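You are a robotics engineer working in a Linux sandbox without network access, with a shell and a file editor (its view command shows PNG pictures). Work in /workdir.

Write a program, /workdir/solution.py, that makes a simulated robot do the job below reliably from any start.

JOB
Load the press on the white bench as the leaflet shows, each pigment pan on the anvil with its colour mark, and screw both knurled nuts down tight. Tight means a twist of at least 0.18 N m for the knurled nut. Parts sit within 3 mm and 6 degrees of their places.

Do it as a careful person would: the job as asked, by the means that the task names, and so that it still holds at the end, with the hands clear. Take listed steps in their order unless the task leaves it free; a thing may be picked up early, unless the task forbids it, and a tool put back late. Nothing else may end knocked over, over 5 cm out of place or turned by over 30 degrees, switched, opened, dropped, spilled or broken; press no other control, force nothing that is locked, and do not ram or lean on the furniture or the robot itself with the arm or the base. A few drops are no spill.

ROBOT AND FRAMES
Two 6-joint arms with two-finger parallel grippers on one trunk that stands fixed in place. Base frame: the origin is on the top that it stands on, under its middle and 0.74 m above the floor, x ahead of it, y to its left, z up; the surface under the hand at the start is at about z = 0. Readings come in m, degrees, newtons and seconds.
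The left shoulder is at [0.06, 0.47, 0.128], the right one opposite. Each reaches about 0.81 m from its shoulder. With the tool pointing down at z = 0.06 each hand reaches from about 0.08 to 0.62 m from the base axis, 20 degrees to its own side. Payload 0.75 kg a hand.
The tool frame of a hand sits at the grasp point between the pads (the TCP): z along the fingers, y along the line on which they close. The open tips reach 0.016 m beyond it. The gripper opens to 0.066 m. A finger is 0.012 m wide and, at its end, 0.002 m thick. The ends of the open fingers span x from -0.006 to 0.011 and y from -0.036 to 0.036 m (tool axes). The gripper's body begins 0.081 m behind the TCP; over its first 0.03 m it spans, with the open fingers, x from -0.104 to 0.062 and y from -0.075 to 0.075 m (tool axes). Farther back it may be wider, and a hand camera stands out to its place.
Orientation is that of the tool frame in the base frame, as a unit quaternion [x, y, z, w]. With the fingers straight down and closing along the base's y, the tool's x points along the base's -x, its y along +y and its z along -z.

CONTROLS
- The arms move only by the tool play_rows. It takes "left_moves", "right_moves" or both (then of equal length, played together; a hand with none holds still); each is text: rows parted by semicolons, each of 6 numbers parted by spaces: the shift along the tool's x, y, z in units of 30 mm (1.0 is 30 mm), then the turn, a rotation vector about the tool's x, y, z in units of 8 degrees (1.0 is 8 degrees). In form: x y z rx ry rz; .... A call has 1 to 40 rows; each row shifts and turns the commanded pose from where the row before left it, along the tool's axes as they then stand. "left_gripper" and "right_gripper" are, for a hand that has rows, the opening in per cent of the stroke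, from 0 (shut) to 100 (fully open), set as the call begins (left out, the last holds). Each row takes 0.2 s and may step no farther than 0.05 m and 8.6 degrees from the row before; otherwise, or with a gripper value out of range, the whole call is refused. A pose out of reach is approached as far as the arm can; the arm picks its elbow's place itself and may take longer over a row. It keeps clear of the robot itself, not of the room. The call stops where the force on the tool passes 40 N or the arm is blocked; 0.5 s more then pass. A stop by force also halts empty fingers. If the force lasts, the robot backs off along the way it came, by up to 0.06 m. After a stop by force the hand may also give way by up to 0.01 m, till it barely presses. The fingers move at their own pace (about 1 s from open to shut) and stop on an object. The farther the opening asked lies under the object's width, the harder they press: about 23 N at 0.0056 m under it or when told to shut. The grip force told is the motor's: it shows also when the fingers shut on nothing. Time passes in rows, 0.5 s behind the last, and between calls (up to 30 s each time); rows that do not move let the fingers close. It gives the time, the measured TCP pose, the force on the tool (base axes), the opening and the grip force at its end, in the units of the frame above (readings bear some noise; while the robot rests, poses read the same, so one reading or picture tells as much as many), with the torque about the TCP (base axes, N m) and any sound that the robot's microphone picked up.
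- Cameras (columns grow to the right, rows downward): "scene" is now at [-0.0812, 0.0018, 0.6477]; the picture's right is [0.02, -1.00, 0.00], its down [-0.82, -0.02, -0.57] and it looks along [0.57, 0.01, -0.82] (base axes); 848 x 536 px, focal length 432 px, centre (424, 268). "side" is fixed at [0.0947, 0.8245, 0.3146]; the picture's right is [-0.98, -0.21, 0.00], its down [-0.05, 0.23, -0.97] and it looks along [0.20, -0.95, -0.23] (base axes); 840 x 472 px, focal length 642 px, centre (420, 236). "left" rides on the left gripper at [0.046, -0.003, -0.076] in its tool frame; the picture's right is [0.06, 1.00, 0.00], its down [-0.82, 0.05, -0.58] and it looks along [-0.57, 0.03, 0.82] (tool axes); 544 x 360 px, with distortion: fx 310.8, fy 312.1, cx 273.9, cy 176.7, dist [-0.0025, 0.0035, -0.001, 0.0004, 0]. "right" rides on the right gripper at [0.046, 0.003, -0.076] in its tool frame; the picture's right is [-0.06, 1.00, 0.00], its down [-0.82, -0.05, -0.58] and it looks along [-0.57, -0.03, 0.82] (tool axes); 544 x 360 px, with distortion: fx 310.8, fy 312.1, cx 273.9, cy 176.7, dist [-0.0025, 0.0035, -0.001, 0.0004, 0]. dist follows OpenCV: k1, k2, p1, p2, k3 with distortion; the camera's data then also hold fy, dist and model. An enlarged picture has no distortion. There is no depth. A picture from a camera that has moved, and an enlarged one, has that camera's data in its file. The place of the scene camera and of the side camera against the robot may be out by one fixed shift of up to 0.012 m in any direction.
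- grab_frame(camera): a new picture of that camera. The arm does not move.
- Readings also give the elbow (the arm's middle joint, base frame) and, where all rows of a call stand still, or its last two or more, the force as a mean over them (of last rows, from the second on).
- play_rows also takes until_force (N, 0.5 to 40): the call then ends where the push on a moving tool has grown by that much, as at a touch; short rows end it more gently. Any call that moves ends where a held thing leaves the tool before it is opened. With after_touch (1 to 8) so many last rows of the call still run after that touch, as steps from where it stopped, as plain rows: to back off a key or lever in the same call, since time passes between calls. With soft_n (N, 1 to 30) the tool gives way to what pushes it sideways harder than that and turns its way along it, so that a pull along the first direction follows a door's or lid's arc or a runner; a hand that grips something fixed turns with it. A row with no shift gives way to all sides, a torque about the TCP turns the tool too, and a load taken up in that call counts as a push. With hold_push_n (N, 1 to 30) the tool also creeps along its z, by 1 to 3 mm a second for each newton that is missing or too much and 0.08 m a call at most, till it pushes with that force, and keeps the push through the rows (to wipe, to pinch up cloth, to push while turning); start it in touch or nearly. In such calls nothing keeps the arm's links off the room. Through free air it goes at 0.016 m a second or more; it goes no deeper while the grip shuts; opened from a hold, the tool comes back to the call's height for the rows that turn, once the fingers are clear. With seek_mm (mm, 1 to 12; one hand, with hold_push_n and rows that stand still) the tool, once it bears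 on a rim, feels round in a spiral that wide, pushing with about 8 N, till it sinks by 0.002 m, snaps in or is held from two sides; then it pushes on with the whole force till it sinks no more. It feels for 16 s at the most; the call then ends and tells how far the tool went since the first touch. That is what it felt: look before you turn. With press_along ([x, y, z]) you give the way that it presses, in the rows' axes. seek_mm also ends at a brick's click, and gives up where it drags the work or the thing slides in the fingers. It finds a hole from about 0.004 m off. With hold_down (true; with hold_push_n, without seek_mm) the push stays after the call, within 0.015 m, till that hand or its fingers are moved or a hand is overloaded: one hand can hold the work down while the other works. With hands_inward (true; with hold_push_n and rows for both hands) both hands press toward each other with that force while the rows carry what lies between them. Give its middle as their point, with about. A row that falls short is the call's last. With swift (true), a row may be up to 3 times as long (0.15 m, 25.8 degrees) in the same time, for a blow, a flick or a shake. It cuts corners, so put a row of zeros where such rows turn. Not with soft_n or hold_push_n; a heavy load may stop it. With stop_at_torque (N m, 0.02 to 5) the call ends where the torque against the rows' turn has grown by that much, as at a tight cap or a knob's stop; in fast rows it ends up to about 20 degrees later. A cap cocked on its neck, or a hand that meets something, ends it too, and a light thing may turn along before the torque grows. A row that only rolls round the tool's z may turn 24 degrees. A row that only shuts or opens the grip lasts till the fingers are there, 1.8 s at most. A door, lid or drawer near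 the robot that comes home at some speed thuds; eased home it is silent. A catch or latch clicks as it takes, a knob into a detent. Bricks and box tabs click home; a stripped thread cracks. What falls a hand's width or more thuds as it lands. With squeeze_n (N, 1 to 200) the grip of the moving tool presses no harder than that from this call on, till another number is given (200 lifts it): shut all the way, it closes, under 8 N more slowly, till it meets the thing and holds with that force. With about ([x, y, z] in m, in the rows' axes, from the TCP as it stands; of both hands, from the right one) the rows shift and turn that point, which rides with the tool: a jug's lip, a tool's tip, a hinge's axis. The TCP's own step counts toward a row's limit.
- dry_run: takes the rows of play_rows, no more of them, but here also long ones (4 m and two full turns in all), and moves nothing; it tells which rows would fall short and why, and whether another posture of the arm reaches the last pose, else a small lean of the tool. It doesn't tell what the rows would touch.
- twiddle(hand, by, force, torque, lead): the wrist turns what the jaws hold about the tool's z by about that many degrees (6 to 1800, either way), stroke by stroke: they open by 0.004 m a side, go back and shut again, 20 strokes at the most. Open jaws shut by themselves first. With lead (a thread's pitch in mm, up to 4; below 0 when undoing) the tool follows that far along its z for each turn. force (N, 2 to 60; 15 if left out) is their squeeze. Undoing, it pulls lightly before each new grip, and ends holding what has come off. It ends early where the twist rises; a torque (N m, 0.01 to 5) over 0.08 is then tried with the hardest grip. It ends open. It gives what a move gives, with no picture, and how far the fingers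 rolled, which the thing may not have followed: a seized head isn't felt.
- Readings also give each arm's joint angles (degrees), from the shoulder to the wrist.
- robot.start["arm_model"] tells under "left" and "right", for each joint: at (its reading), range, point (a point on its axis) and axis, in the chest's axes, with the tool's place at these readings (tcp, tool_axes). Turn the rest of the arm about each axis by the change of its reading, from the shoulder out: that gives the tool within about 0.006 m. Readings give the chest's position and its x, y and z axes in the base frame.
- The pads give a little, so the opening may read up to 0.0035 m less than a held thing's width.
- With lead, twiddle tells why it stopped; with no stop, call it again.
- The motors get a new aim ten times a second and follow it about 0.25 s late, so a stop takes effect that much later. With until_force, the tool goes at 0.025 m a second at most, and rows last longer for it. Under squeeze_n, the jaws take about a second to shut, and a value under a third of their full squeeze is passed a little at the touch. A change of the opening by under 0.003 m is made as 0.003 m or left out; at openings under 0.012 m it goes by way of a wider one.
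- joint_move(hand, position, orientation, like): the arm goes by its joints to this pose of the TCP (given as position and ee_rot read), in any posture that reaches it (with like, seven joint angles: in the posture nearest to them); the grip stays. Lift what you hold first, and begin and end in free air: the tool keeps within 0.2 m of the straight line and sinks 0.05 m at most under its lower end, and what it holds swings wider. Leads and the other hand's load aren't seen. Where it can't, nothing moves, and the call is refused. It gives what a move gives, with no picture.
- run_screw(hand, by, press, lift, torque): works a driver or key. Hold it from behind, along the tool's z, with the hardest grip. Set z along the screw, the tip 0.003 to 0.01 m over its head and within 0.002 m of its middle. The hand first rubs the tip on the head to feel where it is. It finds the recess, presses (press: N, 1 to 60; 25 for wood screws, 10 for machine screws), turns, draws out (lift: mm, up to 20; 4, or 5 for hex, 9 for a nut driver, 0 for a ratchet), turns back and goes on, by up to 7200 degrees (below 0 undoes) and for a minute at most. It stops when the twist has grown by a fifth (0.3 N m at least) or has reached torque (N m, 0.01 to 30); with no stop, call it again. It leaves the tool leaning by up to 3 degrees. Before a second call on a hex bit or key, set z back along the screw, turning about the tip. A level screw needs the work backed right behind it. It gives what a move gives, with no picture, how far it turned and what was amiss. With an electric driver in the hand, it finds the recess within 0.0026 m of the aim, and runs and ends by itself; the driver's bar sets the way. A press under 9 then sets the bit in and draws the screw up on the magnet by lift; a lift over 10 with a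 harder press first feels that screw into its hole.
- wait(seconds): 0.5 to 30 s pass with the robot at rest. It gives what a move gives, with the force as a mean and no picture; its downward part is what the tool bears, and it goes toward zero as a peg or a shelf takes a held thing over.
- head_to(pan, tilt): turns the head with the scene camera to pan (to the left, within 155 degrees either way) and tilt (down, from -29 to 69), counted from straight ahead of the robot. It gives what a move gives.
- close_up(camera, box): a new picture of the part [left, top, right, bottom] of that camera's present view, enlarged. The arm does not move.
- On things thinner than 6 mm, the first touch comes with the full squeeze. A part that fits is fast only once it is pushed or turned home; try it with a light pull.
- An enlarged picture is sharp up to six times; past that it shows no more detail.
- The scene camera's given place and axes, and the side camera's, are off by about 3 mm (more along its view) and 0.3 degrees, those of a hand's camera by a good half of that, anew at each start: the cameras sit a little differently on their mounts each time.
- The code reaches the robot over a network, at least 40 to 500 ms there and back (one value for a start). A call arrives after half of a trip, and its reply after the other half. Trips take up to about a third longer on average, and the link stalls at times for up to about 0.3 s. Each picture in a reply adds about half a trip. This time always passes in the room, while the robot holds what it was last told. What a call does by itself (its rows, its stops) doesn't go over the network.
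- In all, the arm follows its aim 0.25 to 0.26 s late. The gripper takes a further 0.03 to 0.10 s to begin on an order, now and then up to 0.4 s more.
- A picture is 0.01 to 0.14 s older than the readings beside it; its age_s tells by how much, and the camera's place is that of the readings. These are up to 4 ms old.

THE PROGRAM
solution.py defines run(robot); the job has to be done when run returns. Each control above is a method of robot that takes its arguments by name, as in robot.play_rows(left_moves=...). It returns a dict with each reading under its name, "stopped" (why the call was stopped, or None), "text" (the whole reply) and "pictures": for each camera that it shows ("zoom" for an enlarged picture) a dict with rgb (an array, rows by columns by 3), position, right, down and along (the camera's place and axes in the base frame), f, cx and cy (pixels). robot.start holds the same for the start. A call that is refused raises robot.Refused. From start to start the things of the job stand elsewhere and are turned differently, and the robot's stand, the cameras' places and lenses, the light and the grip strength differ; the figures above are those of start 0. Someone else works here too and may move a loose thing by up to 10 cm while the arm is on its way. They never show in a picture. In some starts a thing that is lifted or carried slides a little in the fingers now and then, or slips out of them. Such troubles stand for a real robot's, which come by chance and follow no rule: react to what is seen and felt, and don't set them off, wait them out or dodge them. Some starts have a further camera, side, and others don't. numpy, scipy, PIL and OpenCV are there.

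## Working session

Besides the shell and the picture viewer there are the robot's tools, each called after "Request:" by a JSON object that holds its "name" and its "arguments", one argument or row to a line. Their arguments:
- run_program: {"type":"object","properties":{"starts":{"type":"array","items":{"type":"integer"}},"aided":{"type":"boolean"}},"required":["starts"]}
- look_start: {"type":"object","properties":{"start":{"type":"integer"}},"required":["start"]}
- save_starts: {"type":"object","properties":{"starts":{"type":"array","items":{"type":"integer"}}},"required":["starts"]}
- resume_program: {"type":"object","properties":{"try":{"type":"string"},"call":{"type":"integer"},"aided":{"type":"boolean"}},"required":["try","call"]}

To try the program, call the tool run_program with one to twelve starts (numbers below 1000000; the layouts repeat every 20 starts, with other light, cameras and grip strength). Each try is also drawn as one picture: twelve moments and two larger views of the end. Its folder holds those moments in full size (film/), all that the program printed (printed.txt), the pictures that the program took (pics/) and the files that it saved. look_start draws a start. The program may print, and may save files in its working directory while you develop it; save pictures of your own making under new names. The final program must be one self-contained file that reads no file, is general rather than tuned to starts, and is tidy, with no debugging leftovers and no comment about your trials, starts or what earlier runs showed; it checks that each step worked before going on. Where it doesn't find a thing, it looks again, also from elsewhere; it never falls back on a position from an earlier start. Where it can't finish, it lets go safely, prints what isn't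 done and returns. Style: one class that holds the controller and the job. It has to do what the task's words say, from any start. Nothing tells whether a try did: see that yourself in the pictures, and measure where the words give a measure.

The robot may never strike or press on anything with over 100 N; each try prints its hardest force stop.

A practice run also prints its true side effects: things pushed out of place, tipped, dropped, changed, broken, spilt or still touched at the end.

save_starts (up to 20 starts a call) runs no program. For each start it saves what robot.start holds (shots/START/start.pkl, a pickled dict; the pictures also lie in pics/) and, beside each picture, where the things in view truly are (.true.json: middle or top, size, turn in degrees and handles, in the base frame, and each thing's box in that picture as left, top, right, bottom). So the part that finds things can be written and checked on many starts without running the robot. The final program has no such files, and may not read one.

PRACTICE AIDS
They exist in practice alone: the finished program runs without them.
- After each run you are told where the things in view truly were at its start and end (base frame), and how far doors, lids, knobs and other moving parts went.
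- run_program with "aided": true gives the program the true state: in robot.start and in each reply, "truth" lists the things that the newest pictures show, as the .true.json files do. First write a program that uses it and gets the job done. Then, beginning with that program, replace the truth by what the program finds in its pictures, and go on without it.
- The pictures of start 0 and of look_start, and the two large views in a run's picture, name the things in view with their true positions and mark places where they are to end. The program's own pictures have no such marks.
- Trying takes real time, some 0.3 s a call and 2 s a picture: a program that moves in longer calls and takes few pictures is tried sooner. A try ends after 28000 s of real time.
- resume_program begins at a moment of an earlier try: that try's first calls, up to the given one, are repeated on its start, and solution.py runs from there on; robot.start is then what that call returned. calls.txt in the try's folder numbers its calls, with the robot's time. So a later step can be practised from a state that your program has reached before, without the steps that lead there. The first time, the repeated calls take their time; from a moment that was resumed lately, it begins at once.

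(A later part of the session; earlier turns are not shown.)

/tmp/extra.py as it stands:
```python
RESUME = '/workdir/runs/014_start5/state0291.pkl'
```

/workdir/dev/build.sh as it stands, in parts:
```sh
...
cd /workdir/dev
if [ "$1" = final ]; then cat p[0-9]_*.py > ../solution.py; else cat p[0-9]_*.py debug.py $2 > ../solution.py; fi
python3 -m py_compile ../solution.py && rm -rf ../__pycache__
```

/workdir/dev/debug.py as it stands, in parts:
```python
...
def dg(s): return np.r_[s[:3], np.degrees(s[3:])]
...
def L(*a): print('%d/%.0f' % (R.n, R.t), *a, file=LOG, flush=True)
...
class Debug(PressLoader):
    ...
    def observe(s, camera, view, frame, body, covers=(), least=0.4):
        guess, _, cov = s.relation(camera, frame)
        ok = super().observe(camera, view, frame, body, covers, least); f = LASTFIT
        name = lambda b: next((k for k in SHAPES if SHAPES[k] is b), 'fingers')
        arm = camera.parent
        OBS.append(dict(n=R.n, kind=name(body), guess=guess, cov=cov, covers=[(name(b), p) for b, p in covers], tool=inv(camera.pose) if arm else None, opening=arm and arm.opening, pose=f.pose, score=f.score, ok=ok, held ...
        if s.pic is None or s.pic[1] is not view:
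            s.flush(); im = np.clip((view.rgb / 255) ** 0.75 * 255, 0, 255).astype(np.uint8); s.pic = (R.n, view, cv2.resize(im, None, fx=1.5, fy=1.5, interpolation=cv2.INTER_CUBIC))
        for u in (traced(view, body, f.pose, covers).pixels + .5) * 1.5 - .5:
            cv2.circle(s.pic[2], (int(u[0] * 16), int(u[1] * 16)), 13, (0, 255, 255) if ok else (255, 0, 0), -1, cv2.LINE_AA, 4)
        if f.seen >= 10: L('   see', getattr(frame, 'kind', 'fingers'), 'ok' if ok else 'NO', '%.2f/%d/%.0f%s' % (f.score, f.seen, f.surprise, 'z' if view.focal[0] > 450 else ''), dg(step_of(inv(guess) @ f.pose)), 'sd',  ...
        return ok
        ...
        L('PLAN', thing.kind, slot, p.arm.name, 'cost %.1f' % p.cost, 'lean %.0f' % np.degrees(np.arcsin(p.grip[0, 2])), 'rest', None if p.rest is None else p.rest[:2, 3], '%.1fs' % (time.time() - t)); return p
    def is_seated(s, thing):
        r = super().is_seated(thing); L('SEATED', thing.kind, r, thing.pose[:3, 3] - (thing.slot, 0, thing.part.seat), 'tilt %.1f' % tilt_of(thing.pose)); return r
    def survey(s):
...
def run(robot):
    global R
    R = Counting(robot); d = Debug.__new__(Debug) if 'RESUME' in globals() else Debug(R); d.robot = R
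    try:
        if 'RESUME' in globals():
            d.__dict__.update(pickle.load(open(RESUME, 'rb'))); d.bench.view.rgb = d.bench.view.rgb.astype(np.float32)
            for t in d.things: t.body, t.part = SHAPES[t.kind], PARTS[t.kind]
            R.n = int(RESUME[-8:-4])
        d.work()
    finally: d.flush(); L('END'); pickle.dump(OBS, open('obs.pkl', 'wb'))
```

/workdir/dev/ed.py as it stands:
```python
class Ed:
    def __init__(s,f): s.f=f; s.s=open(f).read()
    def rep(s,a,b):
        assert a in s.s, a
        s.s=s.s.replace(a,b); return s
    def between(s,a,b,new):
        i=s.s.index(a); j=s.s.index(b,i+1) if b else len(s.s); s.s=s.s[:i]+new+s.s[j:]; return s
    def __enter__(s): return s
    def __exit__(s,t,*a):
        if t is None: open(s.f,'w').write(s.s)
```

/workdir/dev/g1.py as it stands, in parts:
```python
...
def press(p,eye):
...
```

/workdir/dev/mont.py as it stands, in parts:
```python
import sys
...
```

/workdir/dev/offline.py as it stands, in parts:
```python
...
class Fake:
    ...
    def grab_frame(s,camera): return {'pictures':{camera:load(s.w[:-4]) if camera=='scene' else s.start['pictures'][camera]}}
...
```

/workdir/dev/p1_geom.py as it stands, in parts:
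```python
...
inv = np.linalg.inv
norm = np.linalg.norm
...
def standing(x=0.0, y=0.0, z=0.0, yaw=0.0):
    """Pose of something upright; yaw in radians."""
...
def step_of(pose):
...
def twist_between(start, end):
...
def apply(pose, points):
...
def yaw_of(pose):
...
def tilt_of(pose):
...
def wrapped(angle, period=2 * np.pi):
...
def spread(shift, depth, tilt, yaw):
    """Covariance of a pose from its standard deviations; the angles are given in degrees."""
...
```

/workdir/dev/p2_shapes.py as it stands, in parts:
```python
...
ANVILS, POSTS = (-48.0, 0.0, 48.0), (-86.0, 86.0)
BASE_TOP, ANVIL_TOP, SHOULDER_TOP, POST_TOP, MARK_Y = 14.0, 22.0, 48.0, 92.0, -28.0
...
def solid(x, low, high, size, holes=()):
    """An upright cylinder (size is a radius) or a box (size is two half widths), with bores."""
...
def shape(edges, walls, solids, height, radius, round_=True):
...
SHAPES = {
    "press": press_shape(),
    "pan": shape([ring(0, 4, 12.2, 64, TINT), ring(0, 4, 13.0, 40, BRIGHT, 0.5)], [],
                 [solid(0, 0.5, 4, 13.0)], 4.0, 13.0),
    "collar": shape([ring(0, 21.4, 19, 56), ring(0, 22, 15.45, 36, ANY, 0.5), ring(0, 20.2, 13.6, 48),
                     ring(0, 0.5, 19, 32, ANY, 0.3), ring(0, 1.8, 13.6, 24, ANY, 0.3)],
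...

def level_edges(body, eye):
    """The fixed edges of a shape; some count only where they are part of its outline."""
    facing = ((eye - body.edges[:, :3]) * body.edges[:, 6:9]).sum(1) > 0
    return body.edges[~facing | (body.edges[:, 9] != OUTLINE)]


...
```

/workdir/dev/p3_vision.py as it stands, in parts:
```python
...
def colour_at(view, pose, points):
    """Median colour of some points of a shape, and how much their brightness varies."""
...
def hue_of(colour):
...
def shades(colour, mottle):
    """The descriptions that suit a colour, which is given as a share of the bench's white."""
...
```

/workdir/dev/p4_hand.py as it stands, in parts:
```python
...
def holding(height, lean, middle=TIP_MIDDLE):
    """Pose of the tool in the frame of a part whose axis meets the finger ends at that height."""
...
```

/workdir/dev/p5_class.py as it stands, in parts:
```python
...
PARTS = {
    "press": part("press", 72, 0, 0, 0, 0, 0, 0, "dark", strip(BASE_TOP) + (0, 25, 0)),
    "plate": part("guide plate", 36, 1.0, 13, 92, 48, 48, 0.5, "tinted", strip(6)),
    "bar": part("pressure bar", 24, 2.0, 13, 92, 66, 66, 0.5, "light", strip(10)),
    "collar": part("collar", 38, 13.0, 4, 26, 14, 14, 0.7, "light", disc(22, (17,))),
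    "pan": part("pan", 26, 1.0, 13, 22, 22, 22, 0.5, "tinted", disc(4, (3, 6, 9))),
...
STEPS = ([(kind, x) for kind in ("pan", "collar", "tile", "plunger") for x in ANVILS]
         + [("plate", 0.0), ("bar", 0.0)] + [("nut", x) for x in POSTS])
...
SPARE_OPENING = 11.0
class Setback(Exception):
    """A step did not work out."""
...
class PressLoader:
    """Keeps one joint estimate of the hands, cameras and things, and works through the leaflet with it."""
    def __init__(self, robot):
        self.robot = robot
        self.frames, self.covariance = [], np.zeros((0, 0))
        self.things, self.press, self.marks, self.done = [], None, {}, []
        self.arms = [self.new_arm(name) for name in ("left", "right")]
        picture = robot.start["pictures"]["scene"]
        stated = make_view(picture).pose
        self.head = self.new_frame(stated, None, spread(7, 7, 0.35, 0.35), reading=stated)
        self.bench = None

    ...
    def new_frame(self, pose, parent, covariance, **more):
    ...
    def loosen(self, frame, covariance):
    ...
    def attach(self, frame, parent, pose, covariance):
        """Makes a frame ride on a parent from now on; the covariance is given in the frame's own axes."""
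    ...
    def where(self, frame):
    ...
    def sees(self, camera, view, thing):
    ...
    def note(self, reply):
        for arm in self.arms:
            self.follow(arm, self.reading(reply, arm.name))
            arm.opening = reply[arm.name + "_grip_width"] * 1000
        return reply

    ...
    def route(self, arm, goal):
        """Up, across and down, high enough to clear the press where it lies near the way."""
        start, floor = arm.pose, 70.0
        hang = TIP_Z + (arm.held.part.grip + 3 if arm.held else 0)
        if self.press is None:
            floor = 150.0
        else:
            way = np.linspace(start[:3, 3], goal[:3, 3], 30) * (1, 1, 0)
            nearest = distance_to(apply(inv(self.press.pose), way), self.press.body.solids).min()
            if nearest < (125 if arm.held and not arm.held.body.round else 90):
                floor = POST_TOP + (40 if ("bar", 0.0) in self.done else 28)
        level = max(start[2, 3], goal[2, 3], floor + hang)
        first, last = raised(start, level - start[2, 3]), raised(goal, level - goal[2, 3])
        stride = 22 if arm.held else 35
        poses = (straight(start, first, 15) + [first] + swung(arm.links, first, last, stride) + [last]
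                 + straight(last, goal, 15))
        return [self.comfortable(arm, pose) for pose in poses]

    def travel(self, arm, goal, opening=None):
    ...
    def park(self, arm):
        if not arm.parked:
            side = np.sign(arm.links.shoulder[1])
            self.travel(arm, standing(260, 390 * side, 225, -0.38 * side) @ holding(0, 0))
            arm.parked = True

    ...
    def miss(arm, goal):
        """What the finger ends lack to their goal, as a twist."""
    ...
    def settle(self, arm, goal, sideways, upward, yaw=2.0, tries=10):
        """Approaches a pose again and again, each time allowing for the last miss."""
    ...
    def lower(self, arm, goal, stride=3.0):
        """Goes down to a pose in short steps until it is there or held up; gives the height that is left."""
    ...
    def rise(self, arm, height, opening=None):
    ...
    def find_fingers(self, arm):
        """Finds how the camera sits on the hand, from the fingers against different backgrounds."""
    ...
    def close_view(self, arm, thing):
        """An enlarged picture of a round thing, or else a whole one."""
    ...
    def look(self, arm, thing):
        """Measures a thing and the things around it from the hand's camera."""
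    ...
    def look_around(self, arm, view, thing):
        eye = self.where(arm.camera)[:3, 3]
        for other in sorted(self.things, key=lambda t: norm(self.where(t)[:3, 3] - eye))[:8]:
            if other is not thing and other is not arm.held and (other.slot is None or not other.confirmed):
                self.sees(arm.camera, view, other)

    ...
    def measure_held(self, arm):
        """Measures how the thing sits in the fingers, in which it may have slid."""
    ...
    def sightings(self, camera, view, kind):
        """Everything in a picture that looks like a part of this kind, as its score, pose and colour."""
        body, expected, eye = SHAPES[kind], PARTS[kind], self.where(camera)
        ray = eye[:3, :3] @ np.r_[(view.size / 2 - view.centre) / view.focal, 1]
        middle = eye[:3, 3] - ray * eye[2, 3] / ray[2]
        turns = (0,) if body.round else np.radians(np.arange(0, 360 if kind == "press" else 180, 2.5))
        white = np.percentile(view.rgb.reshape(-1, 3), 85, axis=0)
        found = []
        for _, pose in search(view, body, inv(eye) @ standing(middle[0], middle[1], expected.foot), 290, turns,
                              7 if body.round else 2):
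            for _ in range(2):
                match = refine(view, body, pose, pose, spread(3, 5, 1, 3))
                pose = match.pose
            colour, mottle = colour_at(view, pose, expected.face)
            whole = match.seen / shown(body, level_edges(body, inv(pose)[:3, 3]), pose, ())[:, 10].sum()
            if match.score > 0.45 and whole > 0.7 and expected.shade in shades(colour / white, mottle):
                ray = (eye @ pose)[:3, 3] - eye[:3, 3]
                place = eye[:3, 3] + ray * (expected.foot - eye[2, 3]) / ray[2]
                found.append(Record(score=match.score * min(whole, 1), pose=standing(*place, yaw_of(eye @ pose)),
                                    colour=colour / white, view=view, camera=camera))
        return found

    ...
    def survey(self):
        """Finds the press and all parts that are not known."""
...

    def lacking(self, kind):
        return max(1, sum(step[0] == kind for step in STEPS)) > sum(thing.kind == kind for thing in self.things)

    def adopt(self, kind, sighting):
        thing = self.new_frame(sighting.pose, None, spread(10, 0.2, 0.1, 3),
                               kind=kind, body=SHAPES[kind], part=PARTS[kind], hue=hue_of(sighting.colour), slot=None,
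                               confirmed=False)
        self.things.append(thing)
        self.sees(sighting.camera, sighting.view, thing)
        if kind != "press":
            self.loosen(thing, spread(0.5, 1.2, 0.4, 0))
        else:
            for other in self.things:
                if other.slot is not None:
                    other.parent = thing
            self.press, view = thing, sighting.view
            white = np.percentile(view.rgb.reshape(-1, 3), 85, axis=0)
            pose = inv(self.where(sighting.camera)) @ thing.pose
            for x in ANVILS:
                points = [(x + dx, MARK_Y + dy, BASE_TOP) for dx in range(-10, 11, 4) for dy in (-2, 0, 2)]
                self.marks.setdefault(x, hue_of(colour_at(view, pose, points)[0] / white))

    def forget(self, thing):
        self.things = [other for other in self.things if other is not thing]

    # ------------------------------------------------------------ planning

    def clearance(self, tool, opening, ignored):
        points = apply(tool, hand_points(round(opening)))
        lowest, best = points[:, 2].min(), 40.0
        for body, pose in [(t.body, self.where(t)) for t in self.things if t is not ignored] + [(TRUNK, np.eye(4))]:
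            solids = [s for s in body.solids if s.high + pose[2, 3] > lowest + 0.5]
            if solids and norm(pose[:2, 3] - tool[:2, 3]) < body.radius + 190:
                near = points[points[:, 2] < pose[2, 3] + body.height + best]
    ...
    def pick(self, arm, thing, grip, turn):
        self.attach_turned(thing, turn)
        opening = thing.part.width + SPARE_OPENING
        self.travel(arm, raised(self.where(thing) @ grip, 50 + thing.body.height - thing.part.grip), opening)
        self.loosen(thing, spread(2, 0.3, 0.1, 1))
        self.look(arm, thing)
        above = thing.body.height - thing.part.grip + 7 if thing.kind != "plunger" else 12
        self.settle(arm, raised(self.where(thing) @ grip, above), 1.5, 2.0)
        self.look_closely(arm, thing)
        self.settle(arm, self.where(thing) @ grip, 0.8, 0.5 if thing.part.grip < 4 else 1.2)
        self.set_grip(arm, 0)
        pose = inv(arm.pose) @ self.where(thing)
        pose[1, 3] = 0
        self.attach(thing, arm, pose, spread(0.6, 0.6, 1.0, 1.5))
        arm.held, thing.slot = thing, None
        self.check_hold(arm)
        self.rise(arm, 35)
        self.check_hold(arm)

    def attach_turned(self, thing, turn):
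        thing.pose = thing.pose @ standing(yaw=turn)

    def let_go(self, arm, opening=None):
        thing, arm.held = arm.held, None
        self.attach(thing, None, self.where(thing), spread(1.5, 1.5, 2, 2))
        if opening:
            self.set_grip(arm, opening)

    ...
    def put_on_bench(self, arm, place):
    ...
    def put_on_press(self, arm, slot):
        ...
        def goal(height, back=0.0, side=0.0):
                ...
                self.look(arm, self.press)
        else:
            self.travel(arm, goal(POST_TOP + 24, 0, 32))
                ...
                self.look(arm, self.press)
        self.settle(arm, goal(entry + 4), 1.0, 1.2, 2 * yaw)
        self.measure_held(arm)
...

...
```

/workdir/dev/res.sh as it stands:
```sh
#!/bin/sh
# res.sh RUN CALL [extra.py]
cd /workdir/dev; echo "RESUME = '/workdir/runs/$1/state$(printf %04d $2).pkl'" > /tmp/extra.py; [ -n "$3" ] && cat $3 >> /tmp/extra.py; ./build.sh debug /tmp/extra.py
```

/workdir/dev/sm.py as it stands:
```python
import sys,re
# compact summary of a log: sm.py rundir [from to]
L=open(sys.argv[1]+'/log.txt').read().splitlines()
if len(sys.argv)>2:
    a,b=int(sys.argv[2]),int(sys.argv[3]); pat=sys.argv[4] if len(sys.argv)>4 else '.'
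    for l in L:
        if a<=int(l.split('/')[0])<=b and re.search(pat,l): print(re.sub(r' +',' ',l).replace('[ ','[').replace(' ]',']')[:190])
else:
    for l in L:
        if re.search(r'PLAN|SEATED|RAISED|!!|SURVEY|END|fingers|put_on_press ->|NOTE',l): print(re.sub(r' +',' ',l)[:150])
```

Request:
{"name": "resume_program", "arguments": {
  "try": "runs/014_start5",
  "call": 291
}}

```text
start 5: the program ran to its end; ended at 864 s after 154 calls; force stops 0; side effects: none; picture: runs/016_start5/film.png
truly, at the start (base frame, m): three pan press middle [0.22, 0.0, 0.046], turned -17.0 degrees; pan of loose green pigment middle [0.266, 0.186, 0.015], turned -88.0 degrees; die collar middle [0.342, 0.332, 0.015], turned -88.0 degrees; pressing tile middle [0.422, 0.335, 0.014], turned -88.0 degrees; brass plunger middle [0.262, -0.19, 0.021], turned -90.0 degrees; pan of loose purple pigment middle [0.262, 0.33, 0.015], turned -88.0 degrees; die collar middle [0.344, 0.26, 0.015], turned -88.0 degrees; pressing tile middle [0.424, 0.263, 0.014], turned -88.0 degrees; brass plunger middle [0.262, -0.25, 0.021], turned -90.0 degrees; pan of loose orange pigment middle [0.264, 0.258, 0.015], turned -88.0 degrees; die collar middle [0.346, 0.188, 0.015], turned -88.0 degrees; pressing tile middle [0.426, 0.191, 0.014], turned -88.0 degrees; brass plunger middle [0.262, -0.31, 0.021], turned -90.0 degrees; guide plate middle [0.379, -0.25, 0.022], turned -90.0 degrees; pressure bar middle [0.447, -0.25, 0.018], turned -90.0 degrees; knurled nut middle [0.315, -0.21, 0.012], turned -90.0 degrees
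truly, at the end (base frame, m): three pan press middle [0.22, 0.0, 0.046], turned -17.0 degrees; die collar middle [0.266, -0.014, 0.025], turned -75.0 degrees; pressing tile middle [0.267, -0.015, 0.029], turned -88.0 degrees; brass plunger middle [0.175, 0.015, 0.049], turned 13.0 degrees; die collar middle [0.22, -0.001, 0.025], turned -45.0 degrees; pressing tile middle [0.22, -0.001, 0.029], turned -92.0 degrees; brass plunger middle [0.22, 0.0, 0.049], turned -138.0 degrees; die collar middle [0.175, 0.015, 0.025], turned -60.0 degrees; pressing tile middle [0.174, 0.015, 0.029], turned -61.0 degrees; brass plunger middle [0.267, -0.014, 0.049], turned -138.0 degrees; guide plate middle [0.22, -0.001, 0.057], turned 163.0 degrees; pressure bar middle [0.273, -0.418, 0.005], turned -171.0 degrees; knurled nut middle [0.315, -0.21, 0.012], turned -90.0 degrees; knurled nut middle [0.315, -0.29, 0.012], turned -90.0 degrees; right press part tray middle [0.357, -0.25, 0.007], turned -90.0 degrees; left press part tray middle [0.349, 0.26, 0.007], turned -88.0 degrees
Not finished: the pressure bar is not in sight
```

```bash
cd /workdir; python3 dev/sm.py runs/016_start5
```

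```text
291/0 PLAN plunger -48.0 right cost 0.4 lean 0 rest None 0.1s
319/629 put_on_press -> -1.2
323/633 SEATED plunger True [0.6 0.9 1.4] tilt 0.7
323/633 PLAN plunger 0.0 right cost 0.2 lean 0 rest None 0.0s
344/674 put_on_press -> -1.1
348/677 SEATED plunger True [-0.3 -0.6 1. ] tilt 0.5
348/677 PLAN plunger 48.0 right cost 0.3 lean 0 rest None 0.1s
368/716 put_on_press -> -1.0
372/720 SEATED plunger True [0.2 0.4 0.6] tilt 0.7
372/720 PLAN plate 0.0 right cost 0.5 lean 0 rest None 0.0s
409/789 put_on_press -> 1.2
412/793 SEATED plate True [-0.2 -0.7 0.3] tilt 0.2
412/793 PLAN bar 0.0 right cost 0.3 lean 0 rest None 0.0s
424/818 put_on_press RAISED the press is not in sight
424/818 SURVEY
445/864 !! play_rows None {'heard': 'thud'}
445/864 travel RAISED the pressure bar is not in sight
445/864 END
```

View /workdir/runs/016_start5/film.png

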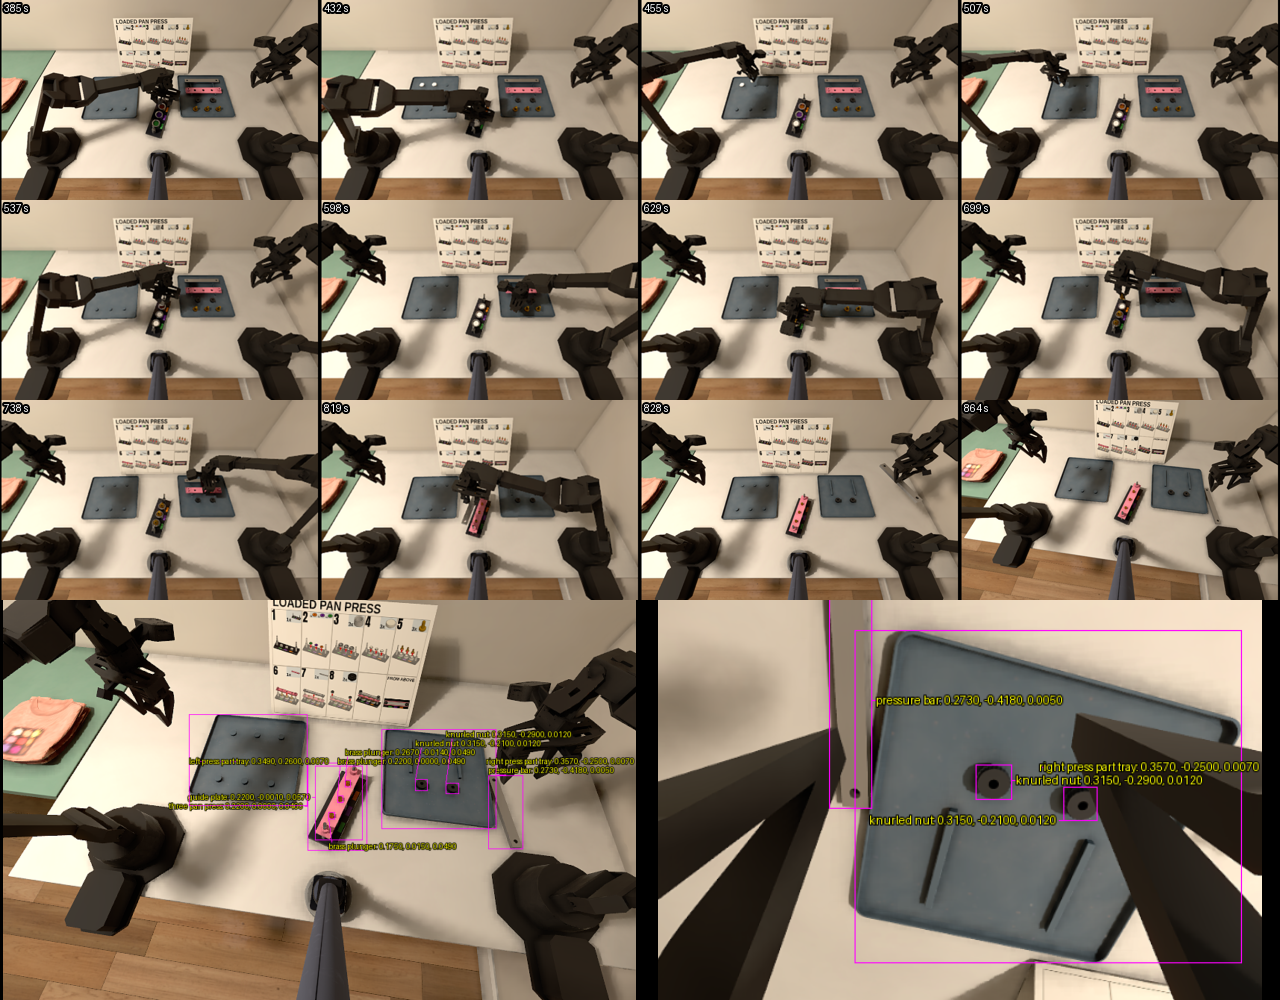

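```bash
cd /workdir; python3 dev/sm.py runs/016_start5 378 426 | grep -v "see \(nut\|plunger\|tile\|collar\|pan\)" | cut -c1-165; ls runs/016_start5/o04[012]*.jpg runs/016_start5/o03[89]*.jpg
```

```text
378/735 ap z30.4 miss [0.4 0.2 -0.7 -0.1 -0.1 0.1] bias [0.1 -0.7 0.6 -0.2 -0. -0.2] F [-0.7 0. 5.] w46.8 post [97. 56. 58.]
379/738 ap z30.4 miss [-0.3 -0.6 -0.3 -0.2 0.3 -0.1] bias [0.4 -0.5 -0.1 -0.3 -0.2 -0.2] F [0.8 1.1 4.9] w46.8 post [97. 55. 58.]
379/738 set_grip 0
381/741 mv 5 z64.4 miss [1.2 0.3 1.1 0.2 -0. 0.1] bias [0.4 -0.5 -0.1 -0.3 -0.2 -0.2] F [1.9 1.1 -8.7] w35.0 post [95. 61. 57.]
381/741 put_on_press 0.0
381/741 travel
382/748 mv 25 z132.3 miss [-0.7 1.2 2.6 0.3 0.2 -0.] bias [0. 0. 0. 0. 0. 0.] F [-0.4 2.4 3.4] w35.0 post [43. 89. -86.]
383/748 see plate ok 0.77/144/1 [-0.5 -0.2 0.1 -0. 0.1 -0.2] sd [0.8 0.6 0.8 1. 1.4 1.5]
383/748 held [0.2 -0.2 -1.1 0.1 -0.1 -0.]
383/748 look press
384/748 see press ok 0.66/69/0 [-0. -2.1 -0.7 -0.2 -0.2 0.3] sd [6.2 6.2 5.1 1.5 1.5 1.5]
384/748 err [-4.7 2.9 0.4 -0.9 -0.9 -2.1]
384/748 settle 3 2
385/751 ap z115.2 miss [-0.3 2.3 4.8 0.7 0.2 -0.1] bias [0. 0. 0. 0. 0. 0.] F [2. 5.1 3.1] w35.0 post [47. 85. -86.]
386/753 ap z115.2 miss [0.5 0.5 0.1 0.4 -0.1 -0.] bias [-0.2 1.9 4.3 0.6 0.2 -0.1] F [-3.1 -9.2 0.5] w35.0 post [46. 86. -86.]
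386/753 look press
387/753 see press ok 0.74/73/0 [-0.2 -0. 0. 0. 0.2 -0.1] sd [0.5 0.5 0.9 0.3 0.3 0.2]
387/753 err [-4.8 3. 0.4 -0.9 -1. -2.1]
387/753 settle 3 2
388/758 ap z115.1 miss [-0. -0.7 -3.3 -0.1 0.2 0.] bias [-0.2 1.9 4.3 0.6 0.2 -0.1] F [-1.2 -1.1 3.9] w35.0 post [69. 77. -85.]
389/760 ap z115.1 miss [0.2 0.2 0.1 0.1 -0.1 -0.1] bias [-0.2 1.3 1.3 0.5 0.4 -0.1] F [-1.5 -1. 2.9] w35.0 post [69. 76. -85.]
389/760 look press
390/760 see press ok 0.81/40/2 [-0.1 -0.4 0.1 -0.4 0.5 0.1] sd [1.3 1.3 1.3 0.4 0.4 0.3]
390/760 err [-5.4 3.1 0.2 -0.8 -1.4 -2.1]
390/760 settle 1.0 1.2 0.5
391/764 ap z112.2 miss [0.6 -0.4 -0.4 0. -0.1 0.1] bias [-0.2 1.3 1.3 0.5 0.4 -0.1] F [1.4 0.8 2.8] w35.0 post [59. 80. -85.]
392/764 see plate ok 0.78/144/0 [-0. -0. -0. -0. -0. 0.] sd [0.5 0.1 0.5 0.3 1. 0.1]
392/764 held [0.3 -0.2 -1.1 0.1 -0.1 -0.]
392/764 settle 0.5 1.2 0.25
393/767 ap z110.7 miss [-0.6 0.7 -0. 0. -0.3 -0.1] bias [-0.2 1.3 1.3 0.5 0.4 -0.1] F [-2.5 -4.1 1.6] w35.0 post [59. 80. -85.]
394/769 ap z110.7 miss [0.1 -1.1 -0.9 -0.1 0.2 0.1] bias [-0.8 1.9 1.3 0.5 0.1 -0.2] F [0.4 1.1 4.3] w35.0 post [59. 80. -85.]
395/772 ap z110.7 miss [0.2 0.4 0.6 0.2 0.1 0.1] bias [-0.7 1. 0.5 0.4 0.3 -0.2] F [0.5 2.3 3.5] w35.0 post [59. 80. -85.]
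395/772 lower 3.5
396/773 mv 2 z106.6 miss [0.6 0.3 0.1 0.2 -0.1 0.1] bias [-0.6 1.1 0.5 0.5 0.3 -0.1] F [-0.7 -1.5 2.8] w35.0 post [60. 79. -85.]
397/774 mv 2 z103.1 miss [0.5 -0.5 0.3 0. -0. 0.1] bias [-0.3 1.2 0.5 0.5 0.3 -0.1] F [-0.1 1.4 4.3] w35.0 post [60. 79. -85.]
398/775 mv 2 z99.6 miss [0.6 0. -0.3 0. -0.2 -0.] bias [-0.2 1. 0.5 0.6 0.3 -0.1] F [0.1 2.1 4.9] w35.0 post [60. 78. -85.]
399/777 mv 2 z96.1 miss [0.6 -0.2 0.1 0. -0.2 0.1] bias [0.1 1. 0.5 0.6 0.2 -0.1] F [0.5 0.8 3.9] w35.0 post [61. 78. -85.]
400/778 mv 2 z92.6 miss [0.6 -0.8 -1.4 0. -0.2 0.1] bias [0.3 1. 0.5 0.6 0.2 -0.] F [-0.4 0.8 4.9] w35.0 post [61. 77. -85.]
401/779 mv 2 z89.1 miss [0.4 -0.1 -0.9 0. -0.2 0.1] bias [0.6 0.6 0.5 0.6 0.1 0.] F [-0.4 1.3 4.5] w35.0 post [62. 77. -85.]
402/780 mv 2 z85.6 miss [0.6 -0.6 -0.1 0. -0.2 -0.] bias [0.7 0.6 0.5 0.6 0.1 0.] F [-0.4 0.9 3.3] w35.0 post [62. 76. -85.]
403/782 mv 2 z82.1 miss [0.5 -0.4 -0.9 0. -0. -0.] bias [0.9 0.4 0.5 0.6 -0. 0.] F [-0.9 0.6 4.3] w35.0 post [62. 76. -85.]
404/783 mv 2 z78.6 miss [0.1 -0.4 -0.5 0. -0. -0.] bias [1.1 0.2 0.5 0.6 -0. 0.] F [-0.9 0.1 3.6] w35.0 post [63. 75. -85.]
405/784 mv 2 z75.1 miss [0.4 -0.5 -0.8 0. -0. -0.] bias [1.2 0. 0.5 0.6 -0. 0.] F [-0.2 1.1 3.9] w35.0 post [63. 74. -85.]
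406/786 mv 2 z71.6 miss [0.4 -0.3 -1.2 0. -0. -0.] bias [1.3 -0.2 0.5 0.6 -0.1 0.] F [-0.2 1. 3.7] w35.0 post [63. 74. -85.]
407/787 mv 2 z68.1 miss [0.6 -0.5 -1.7 0. -0. 0.1] bias [1.5 -0.3 0.5 0.7 -0.1 -0.] F [0.1 1.1 4.3] w35.0 post [64. 73. -85.]
408/788 mv 2 z64.6 miss [0.8 0.1 -1.3 -0.2 -0. 0.2] bias [1.7 -0.5 0.5 0.7 -0.1 0.] F [-0.2 4.4 4.3] w35.0 post [65. 72. -85.]
409/789 mv 2 z62.9 miss [0.8 0.2 -2.5 -0.2 -0. 0.2] bias [2. -0.4 0.5 0.6 -0.1 0.1] F [-2.4 -1.1 4.9] w35.0 post [65. 72. -85.]
409/789 lower -> 1.2
409/789 put_on_press -> 1.2
409/789 release 0.0
409/789 set_grip 47.0
411/793 mv 4 z89.9 miss [-0.7 -0.3 -2.9 -0.6 0.5 -0.6] bias [2. -0.4 0.5 0.6 -0.1 0.1] F [1.2 2.5 -7.8] w46.8 post [62. 76. -85.]
411/793 look press
412/793 see press ok 0.74/100/5 [-0.2 0.4 -0.8 0.2 -0.8 -0.3] sd [0.9 0.9 1. 0.3 0.4 0.3]
412/793 see plate ok 0.85/105/0 [-0.2 -0.7 0.4 0.1 -0.2 0.1] sd [1.5 1.5 1.6 3. 3. 1.]
412/793 err [-4.4 2.6 0.8 -0.8 -0.8 -1.9]
412/793 SEATED plate True [-0.2 -0.7 0.3] tilt 0.2
412/793 STEP bar 0.0
412/793 PLAN bar 0.0 right cost 0.3 lean 0 rest None 0.0s
412/793 pick -5.368831028737897e-19
412/793 travel 35.0
413/800 mv 25 z88.8 miss [-0.7 0.4 -2.1 -0. -0.3 -0.1] bias [0. 0. 0. 0. 0. 0.] F [1. 0.8 4.2] w35.0 post [77. 71. 63.]
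413/800 look bar
414/800 see bar ok 0.89/100/0 [2.2 -0.8 1.2 0.3 -0.2 0.1] sd [5.8 5.9 5.1 1.6 1.6 1.8]
414/800 err [-5.2 0.9 -0.2 -0.9 -0.9 -1.9]
414/800 settle 1.5 2.0
415/803 ap z45.9 miss [-0.1 -0.8 -2. -0.2 -0.1 -0.2] bias [0. 0. 0. 0. 0. 0.] F [0.7 0.8 4.8] w35.0 post [80. 64. 63.]
416/806 ap z45.9 miss [-0.5 -1.2 0.1 0.1 -0.2 -0.] bias [-0.1 -0.6 -1.8 -0.2 -0.1 -0.2] F [0.6 1.1 4.3] w35.0 post [80. 64. 63.]
417/806 see bar ok 0.88/100/1 [0.6 -0.2 -0.5 0.2 0.2 -0.1] sd [1.2 0.9 1. 0.5 0.4 0.3]
417/806 settle 0.8 0.5
418/808 ap z30.9 miss [-0.2 -0.1 -0.1 0.1 -0.2 0.] bias [-0.1 -0.6 -1.8 -0.2 -0.1 -0.2] F [-0.5 -0.4 3.9] w35.0 post [81. 62. 62.]
418/808 set_grip 0
420/812 mv 5 z65.3 miss [0.3 0.3 1.6 0.2 -0.2 0.] bias [-0.1 -0.6 -1.8 -0.2 -0.1 -0.2] F [2.7 2.1 -8.9] w23.2 post [78. 68. 62.]
420/812 put_on_press 0.0
420/812 travel
421/818 mv 25 z133.8 miss [-1. 1. 2.9 0.8 0.2 -0.1] bias [0. 0. 0. 0. 0. 0.] F [-0.4 2.3 3.6] w23.2 post [41. 90. -86.]
422/818 see bar ok 0.85/89/1 [-0.4 -0.2 -0.3 0.6 -0.5 -0.1] sd [0.8 0.6 0.8 1. 1.4 1.5]
422/818 held [0.8 -0.3 -0.3 -0.3 -0.6 0.1]
422/818 look press
423/818 see press NO 0.76/37/100 [42.7 -15. -34.4 -0.3 -6.5 2.7] sd [6.3 6.3 5.1 1.6 1.6 1.6]
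423/818 see press NO 0.73/35/95 [-1.7 -16.7 -36.6 9.9 0.8 -0.3] sd [8.7 8.7 5.5 1.6 1.6 3.4]
424/818 see press NO 0.76/39/99 [56. -17.2 -39.9 0.5 -5.2 2.1] sd [8.7 8.7 5.5 1.6 1.6 3.4]
424/818 put_on_press RAISED the press is not in sight
424/818 SURVEY
424/818 travel
425/827 mv 31 z241.3 miss [-3.1 -1.6 -2.6 -0.6 0.2 -0.6] bias [0. 0. 0. 0. 0. 0.] F [7.2 3.7 1.8] w23.2 post [100. 94. 4.]
runs/016_start5/o0383.jpg
runs/016_start5/o0384.jpg
runs/016_start5/o0387.jpg
runs/016_start5/o0390.jpg
runs/016_start5/o0392.jpg
runs/016_start5/o0412.jpg
runs/016_start5/o0414.jpg
runs/016_start5/o0417.jpg
runs/016_start5/o0422.jpg
runs/016_start5/o0423.jpg
runs/016_start5/o0424.jpg
```

```bash
cd /workdir/runs/016_start5; python3 ../../dev/mont.py /tmp/m.png 3 520 o0384.jpg o0387.jpg o0390.jpg o0412.jpg o0422.jpg o0423.jpg
```

```text
(no output)
```

View /tmp/m.png

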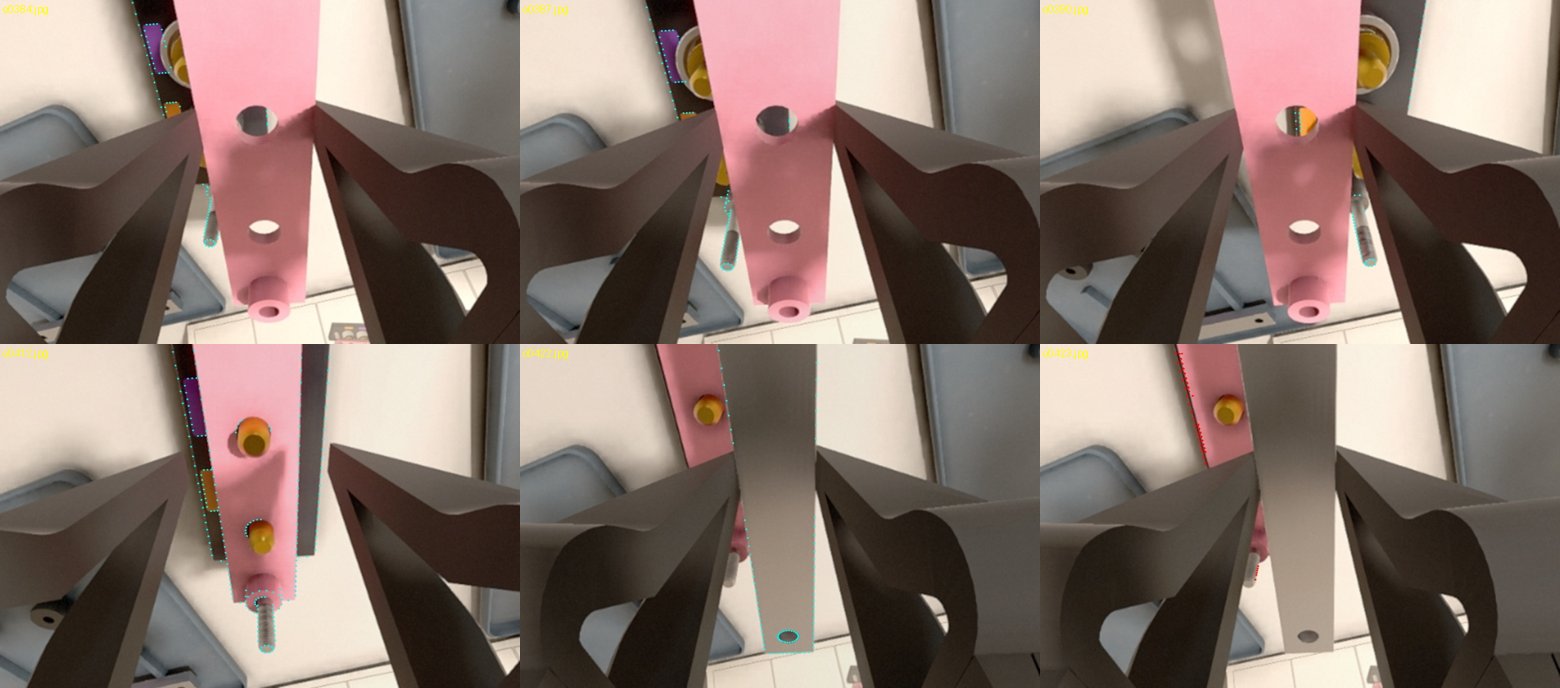

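```bash
cd /workdir/dev; cat > /tmp/e.py <<'EOF'
import sys; sys.path.insert(0,'/workdir/dev')
from ed import Ed
with Ed('p2_shapes.py') as e:
    e.rep('''def level_edges(body, eye):''', '''def joined(body, other, pose, slot):
    """A shape with another one standing on it."""
    edges = np.hstack([apply(pose, other.edges[:, :3]), other.edges[:, 3:6] @ pose[:3, :3].T,
                       other.edges[:, 6:9] @ pose[:3, :3].T, other.edges[:, 9:] * (1, 0.6)])
    solids = [solid(slot + s.x, s.low + pose[2, 3], s.high + pose[2, 3], s.size, [(slot + x, r) for x, r in s.holes])
              for s in other.solids]
    return shape([body.edges, edges], body.walls, body.solids + solids, body.height, body.radius, False)


def level_edges(body, eye):''')
with Ed('p5_class.py') as e:
    e.rep('''self.things, self.press, self.marks, self.done = [], None, {}, []''',
          '''self.things, self.press, self.marks, self.steps = [], None, {}, list(STEPS)
        self.shapes = dict(SHAPES)''')
    e.rep('''floor = POST_TOP + (40 if ("bar", 0.0) in self.done else 28)''', '''floor = POST_TOP + (28 if ("bar", 0.0) in self.steps else 40)''')
    e.rep('''            self.travel(arm, standing(260, 390 * side, 225, -0.38 * side) @ holding(0, 0))''',
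          '''            grip = inv(arm.held.pose) if arm.held else holding(0, 0)
            self.travel(arm, standing(260, 390 * side, 225, -0.38 * side) @ grip)''')
    e.rep('''            if other is not thing and other is not arm.held and (other.slot is None or not other.confirmed):''',
          '''            if other is not thing and other is not arm.held:''')
    e.rep('''body, expected, eye = SHAPES[kind], PARTS[kind], self.where(camera)''', '''body, expected, eye = self.shapes[kind], PARTS[kind], self.where(camera)''')
    e.rep('''            if match.score > 0.45 and whole > 0.7 and expected.shade in shades(colour / white, mottle):''',
          '''            suits = body is not SHAPES[kind] or expected.shade in shades(colour / white, mottle)
            if match.score > 0.45 and whole > 0.7 and suits:''')
    e.rep('''        for arm in self.arms:
            side = np.sign(arm.links.shoulder[1])
            for x, y in''', '''        for arm in [arm for arm in self.arms if not arm.held]:
            side = np.sign(arm.links.shoulder[1])
            for x, y in''')
    e.between('    def lacking(self', '    # ------------------------------------------------------------ planning', '''    def lacking(self, kind):
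        wanted = 1 if kind == "press" else sum(step[0] == kind for step in self.steps)
        return wanted > sum(thing.kind == kind for thing in self.things)

    def adopt(self, kind, sighting):
        thing = self.new_frame(sighting.pose, None, spread(10, 0.2, 0.1, 3), kind=kind, body=self.shapes[kind],
                               part=PARTS[kind], hue=hue_of(sighting.colour), confirmed=False)
        self.things.append(thing)
        self.sees(sighting.camera, sighting.view, thing)
        if kind != "press":
            self.loosen(thing, spread(0.5, 1.2, 0.4, 0))
        else:
            self.press, view = thing, sighting.view
            white = np.percentile(view.rgb.reshape(-1, 3), 85, axis=0)
            pose = inv(self.where(sighting.camera)) @ thing.pose
            for x in ANVILS:
                points = [(x + dx, MARK_Y + dy, BASE_TOP) for dx in range(-10, 11, 4) for dy in (-2, 0, 2)]
                self.marks.setdefault(x, hue_of(colour_at(view, pose, points)[0] / white))

    def forget(self, thing):
        self.things = [other for other in self.things if other is not thing]
        if thing is self.press:
            self.press = None

''')
    e.rep('''        self.attach_turned(thing, turn)
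''', '''        thing.pose = thing.pose @ standing(yaw=turn)
''')
    e.rep('arm.held, thing.slot = thing, None', 'arm.held = thing')
    e.between('    def attach_turned', '    def let_go', '')
    e.between('''        self.settle(arm, goal(entry + 4), 1.0''', None, '''        for offset in ((0, 0), (0, 0), (1, 0), (-1, 0), (0, 1), (0, -1)):
            self.settle(arm, goal(entry + 4), 1.0, 1.2, 2 * yaw)
            self.measure_held(arm)
            if thing.body.round:
                self.look(arm, self.press)
            self.settle(arm, goal(entry + 2.5, *offset), thing.part.slack, 1.2, yaw)
            if self.lower(arm, goal(thing.part.release, *offset), 2.5 if thing.body.round else 3.5) < 3.2:
                return
            self.rise(arm, self.miss(arm, goal(entry + 8))[2])
        raise Setback(f"the {thing.part.name} does not go down")

    def release(self, arm, slot):
        """Lets go of a part on the press; tells whether it is then seen in its seat."""
        thing = arm.held
        turn = yaw_of(inv(self.press.pose) @ self.where(thing))
        self.let_go(arm, thing.part.width + SPARE_OPENING)
        self.attach(thing, self.press, standing(slot, 0, thing.part.seat, turn), spread(1.5, 1.5, 3, 1))
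        thing.confirmed = False
        self.rise(arm, 25)
        self.look(arm, self.press)
        if thing.body.round:
            self.sees(arm.camera, self.close_view(arm, thing), thing)
        return self.is_seated(thing, slot)

    @staticmethod
    def is_seated(thing, slot):
        """A tile lies half hidden in its collar, where it is either down or far from it."""
        offset, leeway = thing.pose[:3, 3] - (slot, 0, thing.part.seat), 2.0 if thing.kind == "tile" else 1.0
        return (thing.confirmed and norm(offset[:2]) < 1.9 * leeway and abs(offset[2]) < 4.5
                and tilt_of(thing.pose) < 5 * leeway)

    def absorb(self, thing, slot):
        """A seated part counts as a piece of the press from now on."""
        self.forget(thing)
        if thing.kind != "tile":
            offset = np.clip(thing.pose[:2, 3] - (slot, 0), -0.6, 0.6)
            pose = standing(slot + offset[0], offset[1], thing.part.seat)
            self.shapes["press"] = self.press.body = joined(self.press.body, thing.body, pose, slot)

    def screw(self, arm, slot):
        raise Setback("nut")

    # ------------------------------------------------------------ the leaflet

    def choose(self, kind):
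        loose = [thing for thing in self.things if thing.kind == kind]
        if kind != "pan":
            return min(loose, key=lambda thing: norm(self.where(thing)[:2, 3] - self.press.pose[:2, 3]))
        marks = [self.marks[slot] for each, slot in self.steps if each == kind]
        return min(permutations(loose), key=lambda pans: sum(wrapped(pan.hue - mark) ** 2
                                                             for pan, mark in zip(pans, marks)))[0]

    def advance(self, kind, slot):
        """Takes a part to its place, or as far as one hand can; tells whether the step is done."""
        if self.lacking("press") or self.lacking(kind):
            self.survey()
        arm = next((arm for arm in self.arms if arm.held), None)
        if arm is None:
            thing = self.choose(kind)
            plan = self.plan(thing, slot)
            arm = plan.arm
            for other in self.arms:
                if other is not arm:
                    self.park(other)
            self.pick(arm, thing, plan.grip, plan.turn)
            if plan.rest is not None:
                self.put_on_bench(arm, plan.rest)
                return False
        thing = arm.held
        self.put_on_press(arm, slot)
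        if not (self.screw(arm, slot) if kind == "nut" else self.release(arm, slot)):
            return False
        self.absorb(thing, slot)
        return True

    def install(self, kind, slot):
        for _ in range(6):
            try:
                if self.advance(kind, slot):
                    return
            except Lost as loss:
                self.forget(loss.thing)
        raise Setback(f"the {PARTS[kind].name} does not sit")

    def prepare(self):
        for arm in self.arms:
            self.park(arm)
            self.find_fingers(arm)

    def work(self):
        try:
            self.prepare()
            while self.steps:
                self.install(*self.steps[0])
                self.steps.pop(0)
        except Setback as setback:
            print("Not finished:", setback)
''')
with Ed('debug.py') as e:
    e.rep('''    def is_seated(s, thing):
        r = super().is_seated(thing); L('SEATED', thing.kind, r, thing.pose[:3, 3] - (thing.slot, 0, thing.part.seat)''','''    def prepare(s):
        if 'RESUME' not in globals(): super().prepare()
    def is_seated(s, thing, slot):
        r = super().is_seated(thing, slot); L('SEATED', thing.kind, r, thing.pose[:3, 3] - (slot, 0, thing.part.seat)''')
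    e.rep("next((k for k in SHAPES if SHAPES[k] is b), 'fingers')", "next((k for k in SHAPES if SHAPES[k] is b), 'press' if b.solids else 'fingers')")
    e.rep('''            for t in d.things: t.body, t.part = SHAPES[t.kind], PARTS[t.kind]
''','''            if 'done' in d.__dict__:
                d.steps = STEPS[len(d.done):]; del d.done; d.shapes = dict(SHAPES)
                for t in sorted([t for t in d.things if t.slot is not None], key=lambda t: [k for k, _ in STEPS].index(t.kind)): d.absorb(t, t.slot)
            for k in SHAPES:
                if k != 'press': d.shapes[k] = SHAPES[k]
            for t in d.things: t.body, t.part = d.shapes[t.kind], PARTS[t.kind]
''')
EOF
python3 /tmp/e.py
cat > /tmp/x2.py <<'EOF'
def _lower(s, arm, goal, stride=3.0):
    r = PressLoader.lower(s, arm, goal, stride); L(' lower -> %.1f' % r)
    return 0 if arm.held.kind == 'nut' else r
Debug.lower = _lower
def _screw(s, arm, slot):
    thing = arm.held
    L('NOTE nut at', dg(step_of(inv(s.press.pose) @ s.where(thing))), 'held', dg(step_of(thing.pose)))
    R.grab_frame(camera='scene')
    for k in range(5):
        r = s.note(R.twiddle(hand=arm.name, by=360 if k < 2 else 1440, force=15, torque=0.3, lead=1.25))
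        L('NOTE', r['text'][:400].replace('\n', ' | '))
        L('NOTE hand', dg(step_of(inv(s.press.pose) @ arm.pose @ np.diag([-1., 1, -1, 1]))), 'cmd', dg(twist_between(arm.reading, arm.command)), np.array(r[arm.name + '_force']), r[arm.name + '_ft_torque'])
        if arm.held:
            arm.held = None
            s.attach(thing, s.press, standing(slot, 0, 86), spread(1, 4, 3, 1))
        s.look(arm, s.press); s.sees(arm.camera, s.close_view(arm, thing), thing)
        L('NOTE nut', dg(step_of(thing.pose)), 'press', dg(step_of(s.press.pose)))
        s.loosen(thing, spread(0.1, 3, 0.1, 1))
    raise Setback('stop')
Debug.screw = _screw
EOF
./res.sh 016_start5 412 /tmp/x2.py
```

```text
(no output)
```

Request:
{"name": "resume_program", "arguments": {
  "try": "runs/016_start5",
  "call": 412
}}

```text
start 5: the program ran to its end; ended at 1105 s after 88 calls; force stops 0; side effects: pr nut0 is still touched; picture: runs/017_start5/film.png
truly, at the start (base frame, m): three pan press middle [0.22, 0.0, 0.046], turned -17.0 degrees; pan of loose green pigment middle [0.266, 0.186, 0.015], turned -88.0 degrees; die collar middle [0.342, 0.332, 0.015], turned -88.0 degrees; pressing tile middle [0.422, 0.335, 0.014], turned -88.0 degrees; brass plunger middle [0.262, -0.19, 0.021], turned -90.0 degrees; pan of loose purple pigment middle [0.262, 0.33, 0.015], turned -88.0 degrees; die collar middle [0.344, 0.26, 0.015], turned -88.0 degrees; pressing tile middle [0.424, 0.263, 0.014], turned -88.0 degrees; brass plunger middle [0.262, -0.25, 0.021], turned -90.0 degrees; pan of loose orange pigment middle [0.264, 0.258, 0.015], turned -88.0 degrees; die collar middle [0.346, 0.188, 0.015], turned -88.0 degrees; pressing tile middle [0.426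, 0.191, 0.014], turned -88.0 degrees; brass plunger middle [0.262, -0.31, 0.021], turned -90.0 degrees; guide plate middle [0.379, -0.25, 0.022], turned -90.0 degrees; pressure bar middle [0.447, -0.25, 0.018], turned -90.0 degrees; knurled nut middle [0.315, -0.21, 0.012], turned -90.0 degrees
truly, at the end (base frame, m): three pan press middle [0.22, 0.0, 0.046], turned -17.0 degrees; die collar middle [0.266, -0.014, 0.025], turned -75.0 degrees; pressing tile middle [0.267, -0.015, 0.029], turned -88.0 degrees; brass plunger middle [0.175, 0.015, 0.049], turned 13.0 degrees; die collar middle [0.22, -0.001, 0.025], turned -45.0 degrees; pressing tile middle [0.22, -0.001, 0.029], turned -92.0 degrees; brass plunger middle [0.22, 0.0, 0.049], turned -138.0 degrees; pan of loose orange pigment middle [0.266, -0.014, 0.024], turned -75.0 degrees; die collar middle [0.175, 0.015, 0.025], turned -61.0 degrees; pressing tile middle [0.174, 0.015, 0.029], turned -61.0 degrees; brass plunger middle [0.267, -0.014, 0.049], turned -138.0 degrees; guide plate middle [0.221, -0.001, 0.057], turned 163.0 degrees; pressure bar middle [0.22, 0.001, 0.071], turned 162.0 degrees; knurled nut middle [0.138, 0.026, 0.091], turned 153.0 degrees; knurled nut middle [0.315, -0.29, 0.012], turned -90.0 degrees; left press part tray middle [0.349, 0.26, 0.007], turned -88.0 degrees
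Not finished: stop
```

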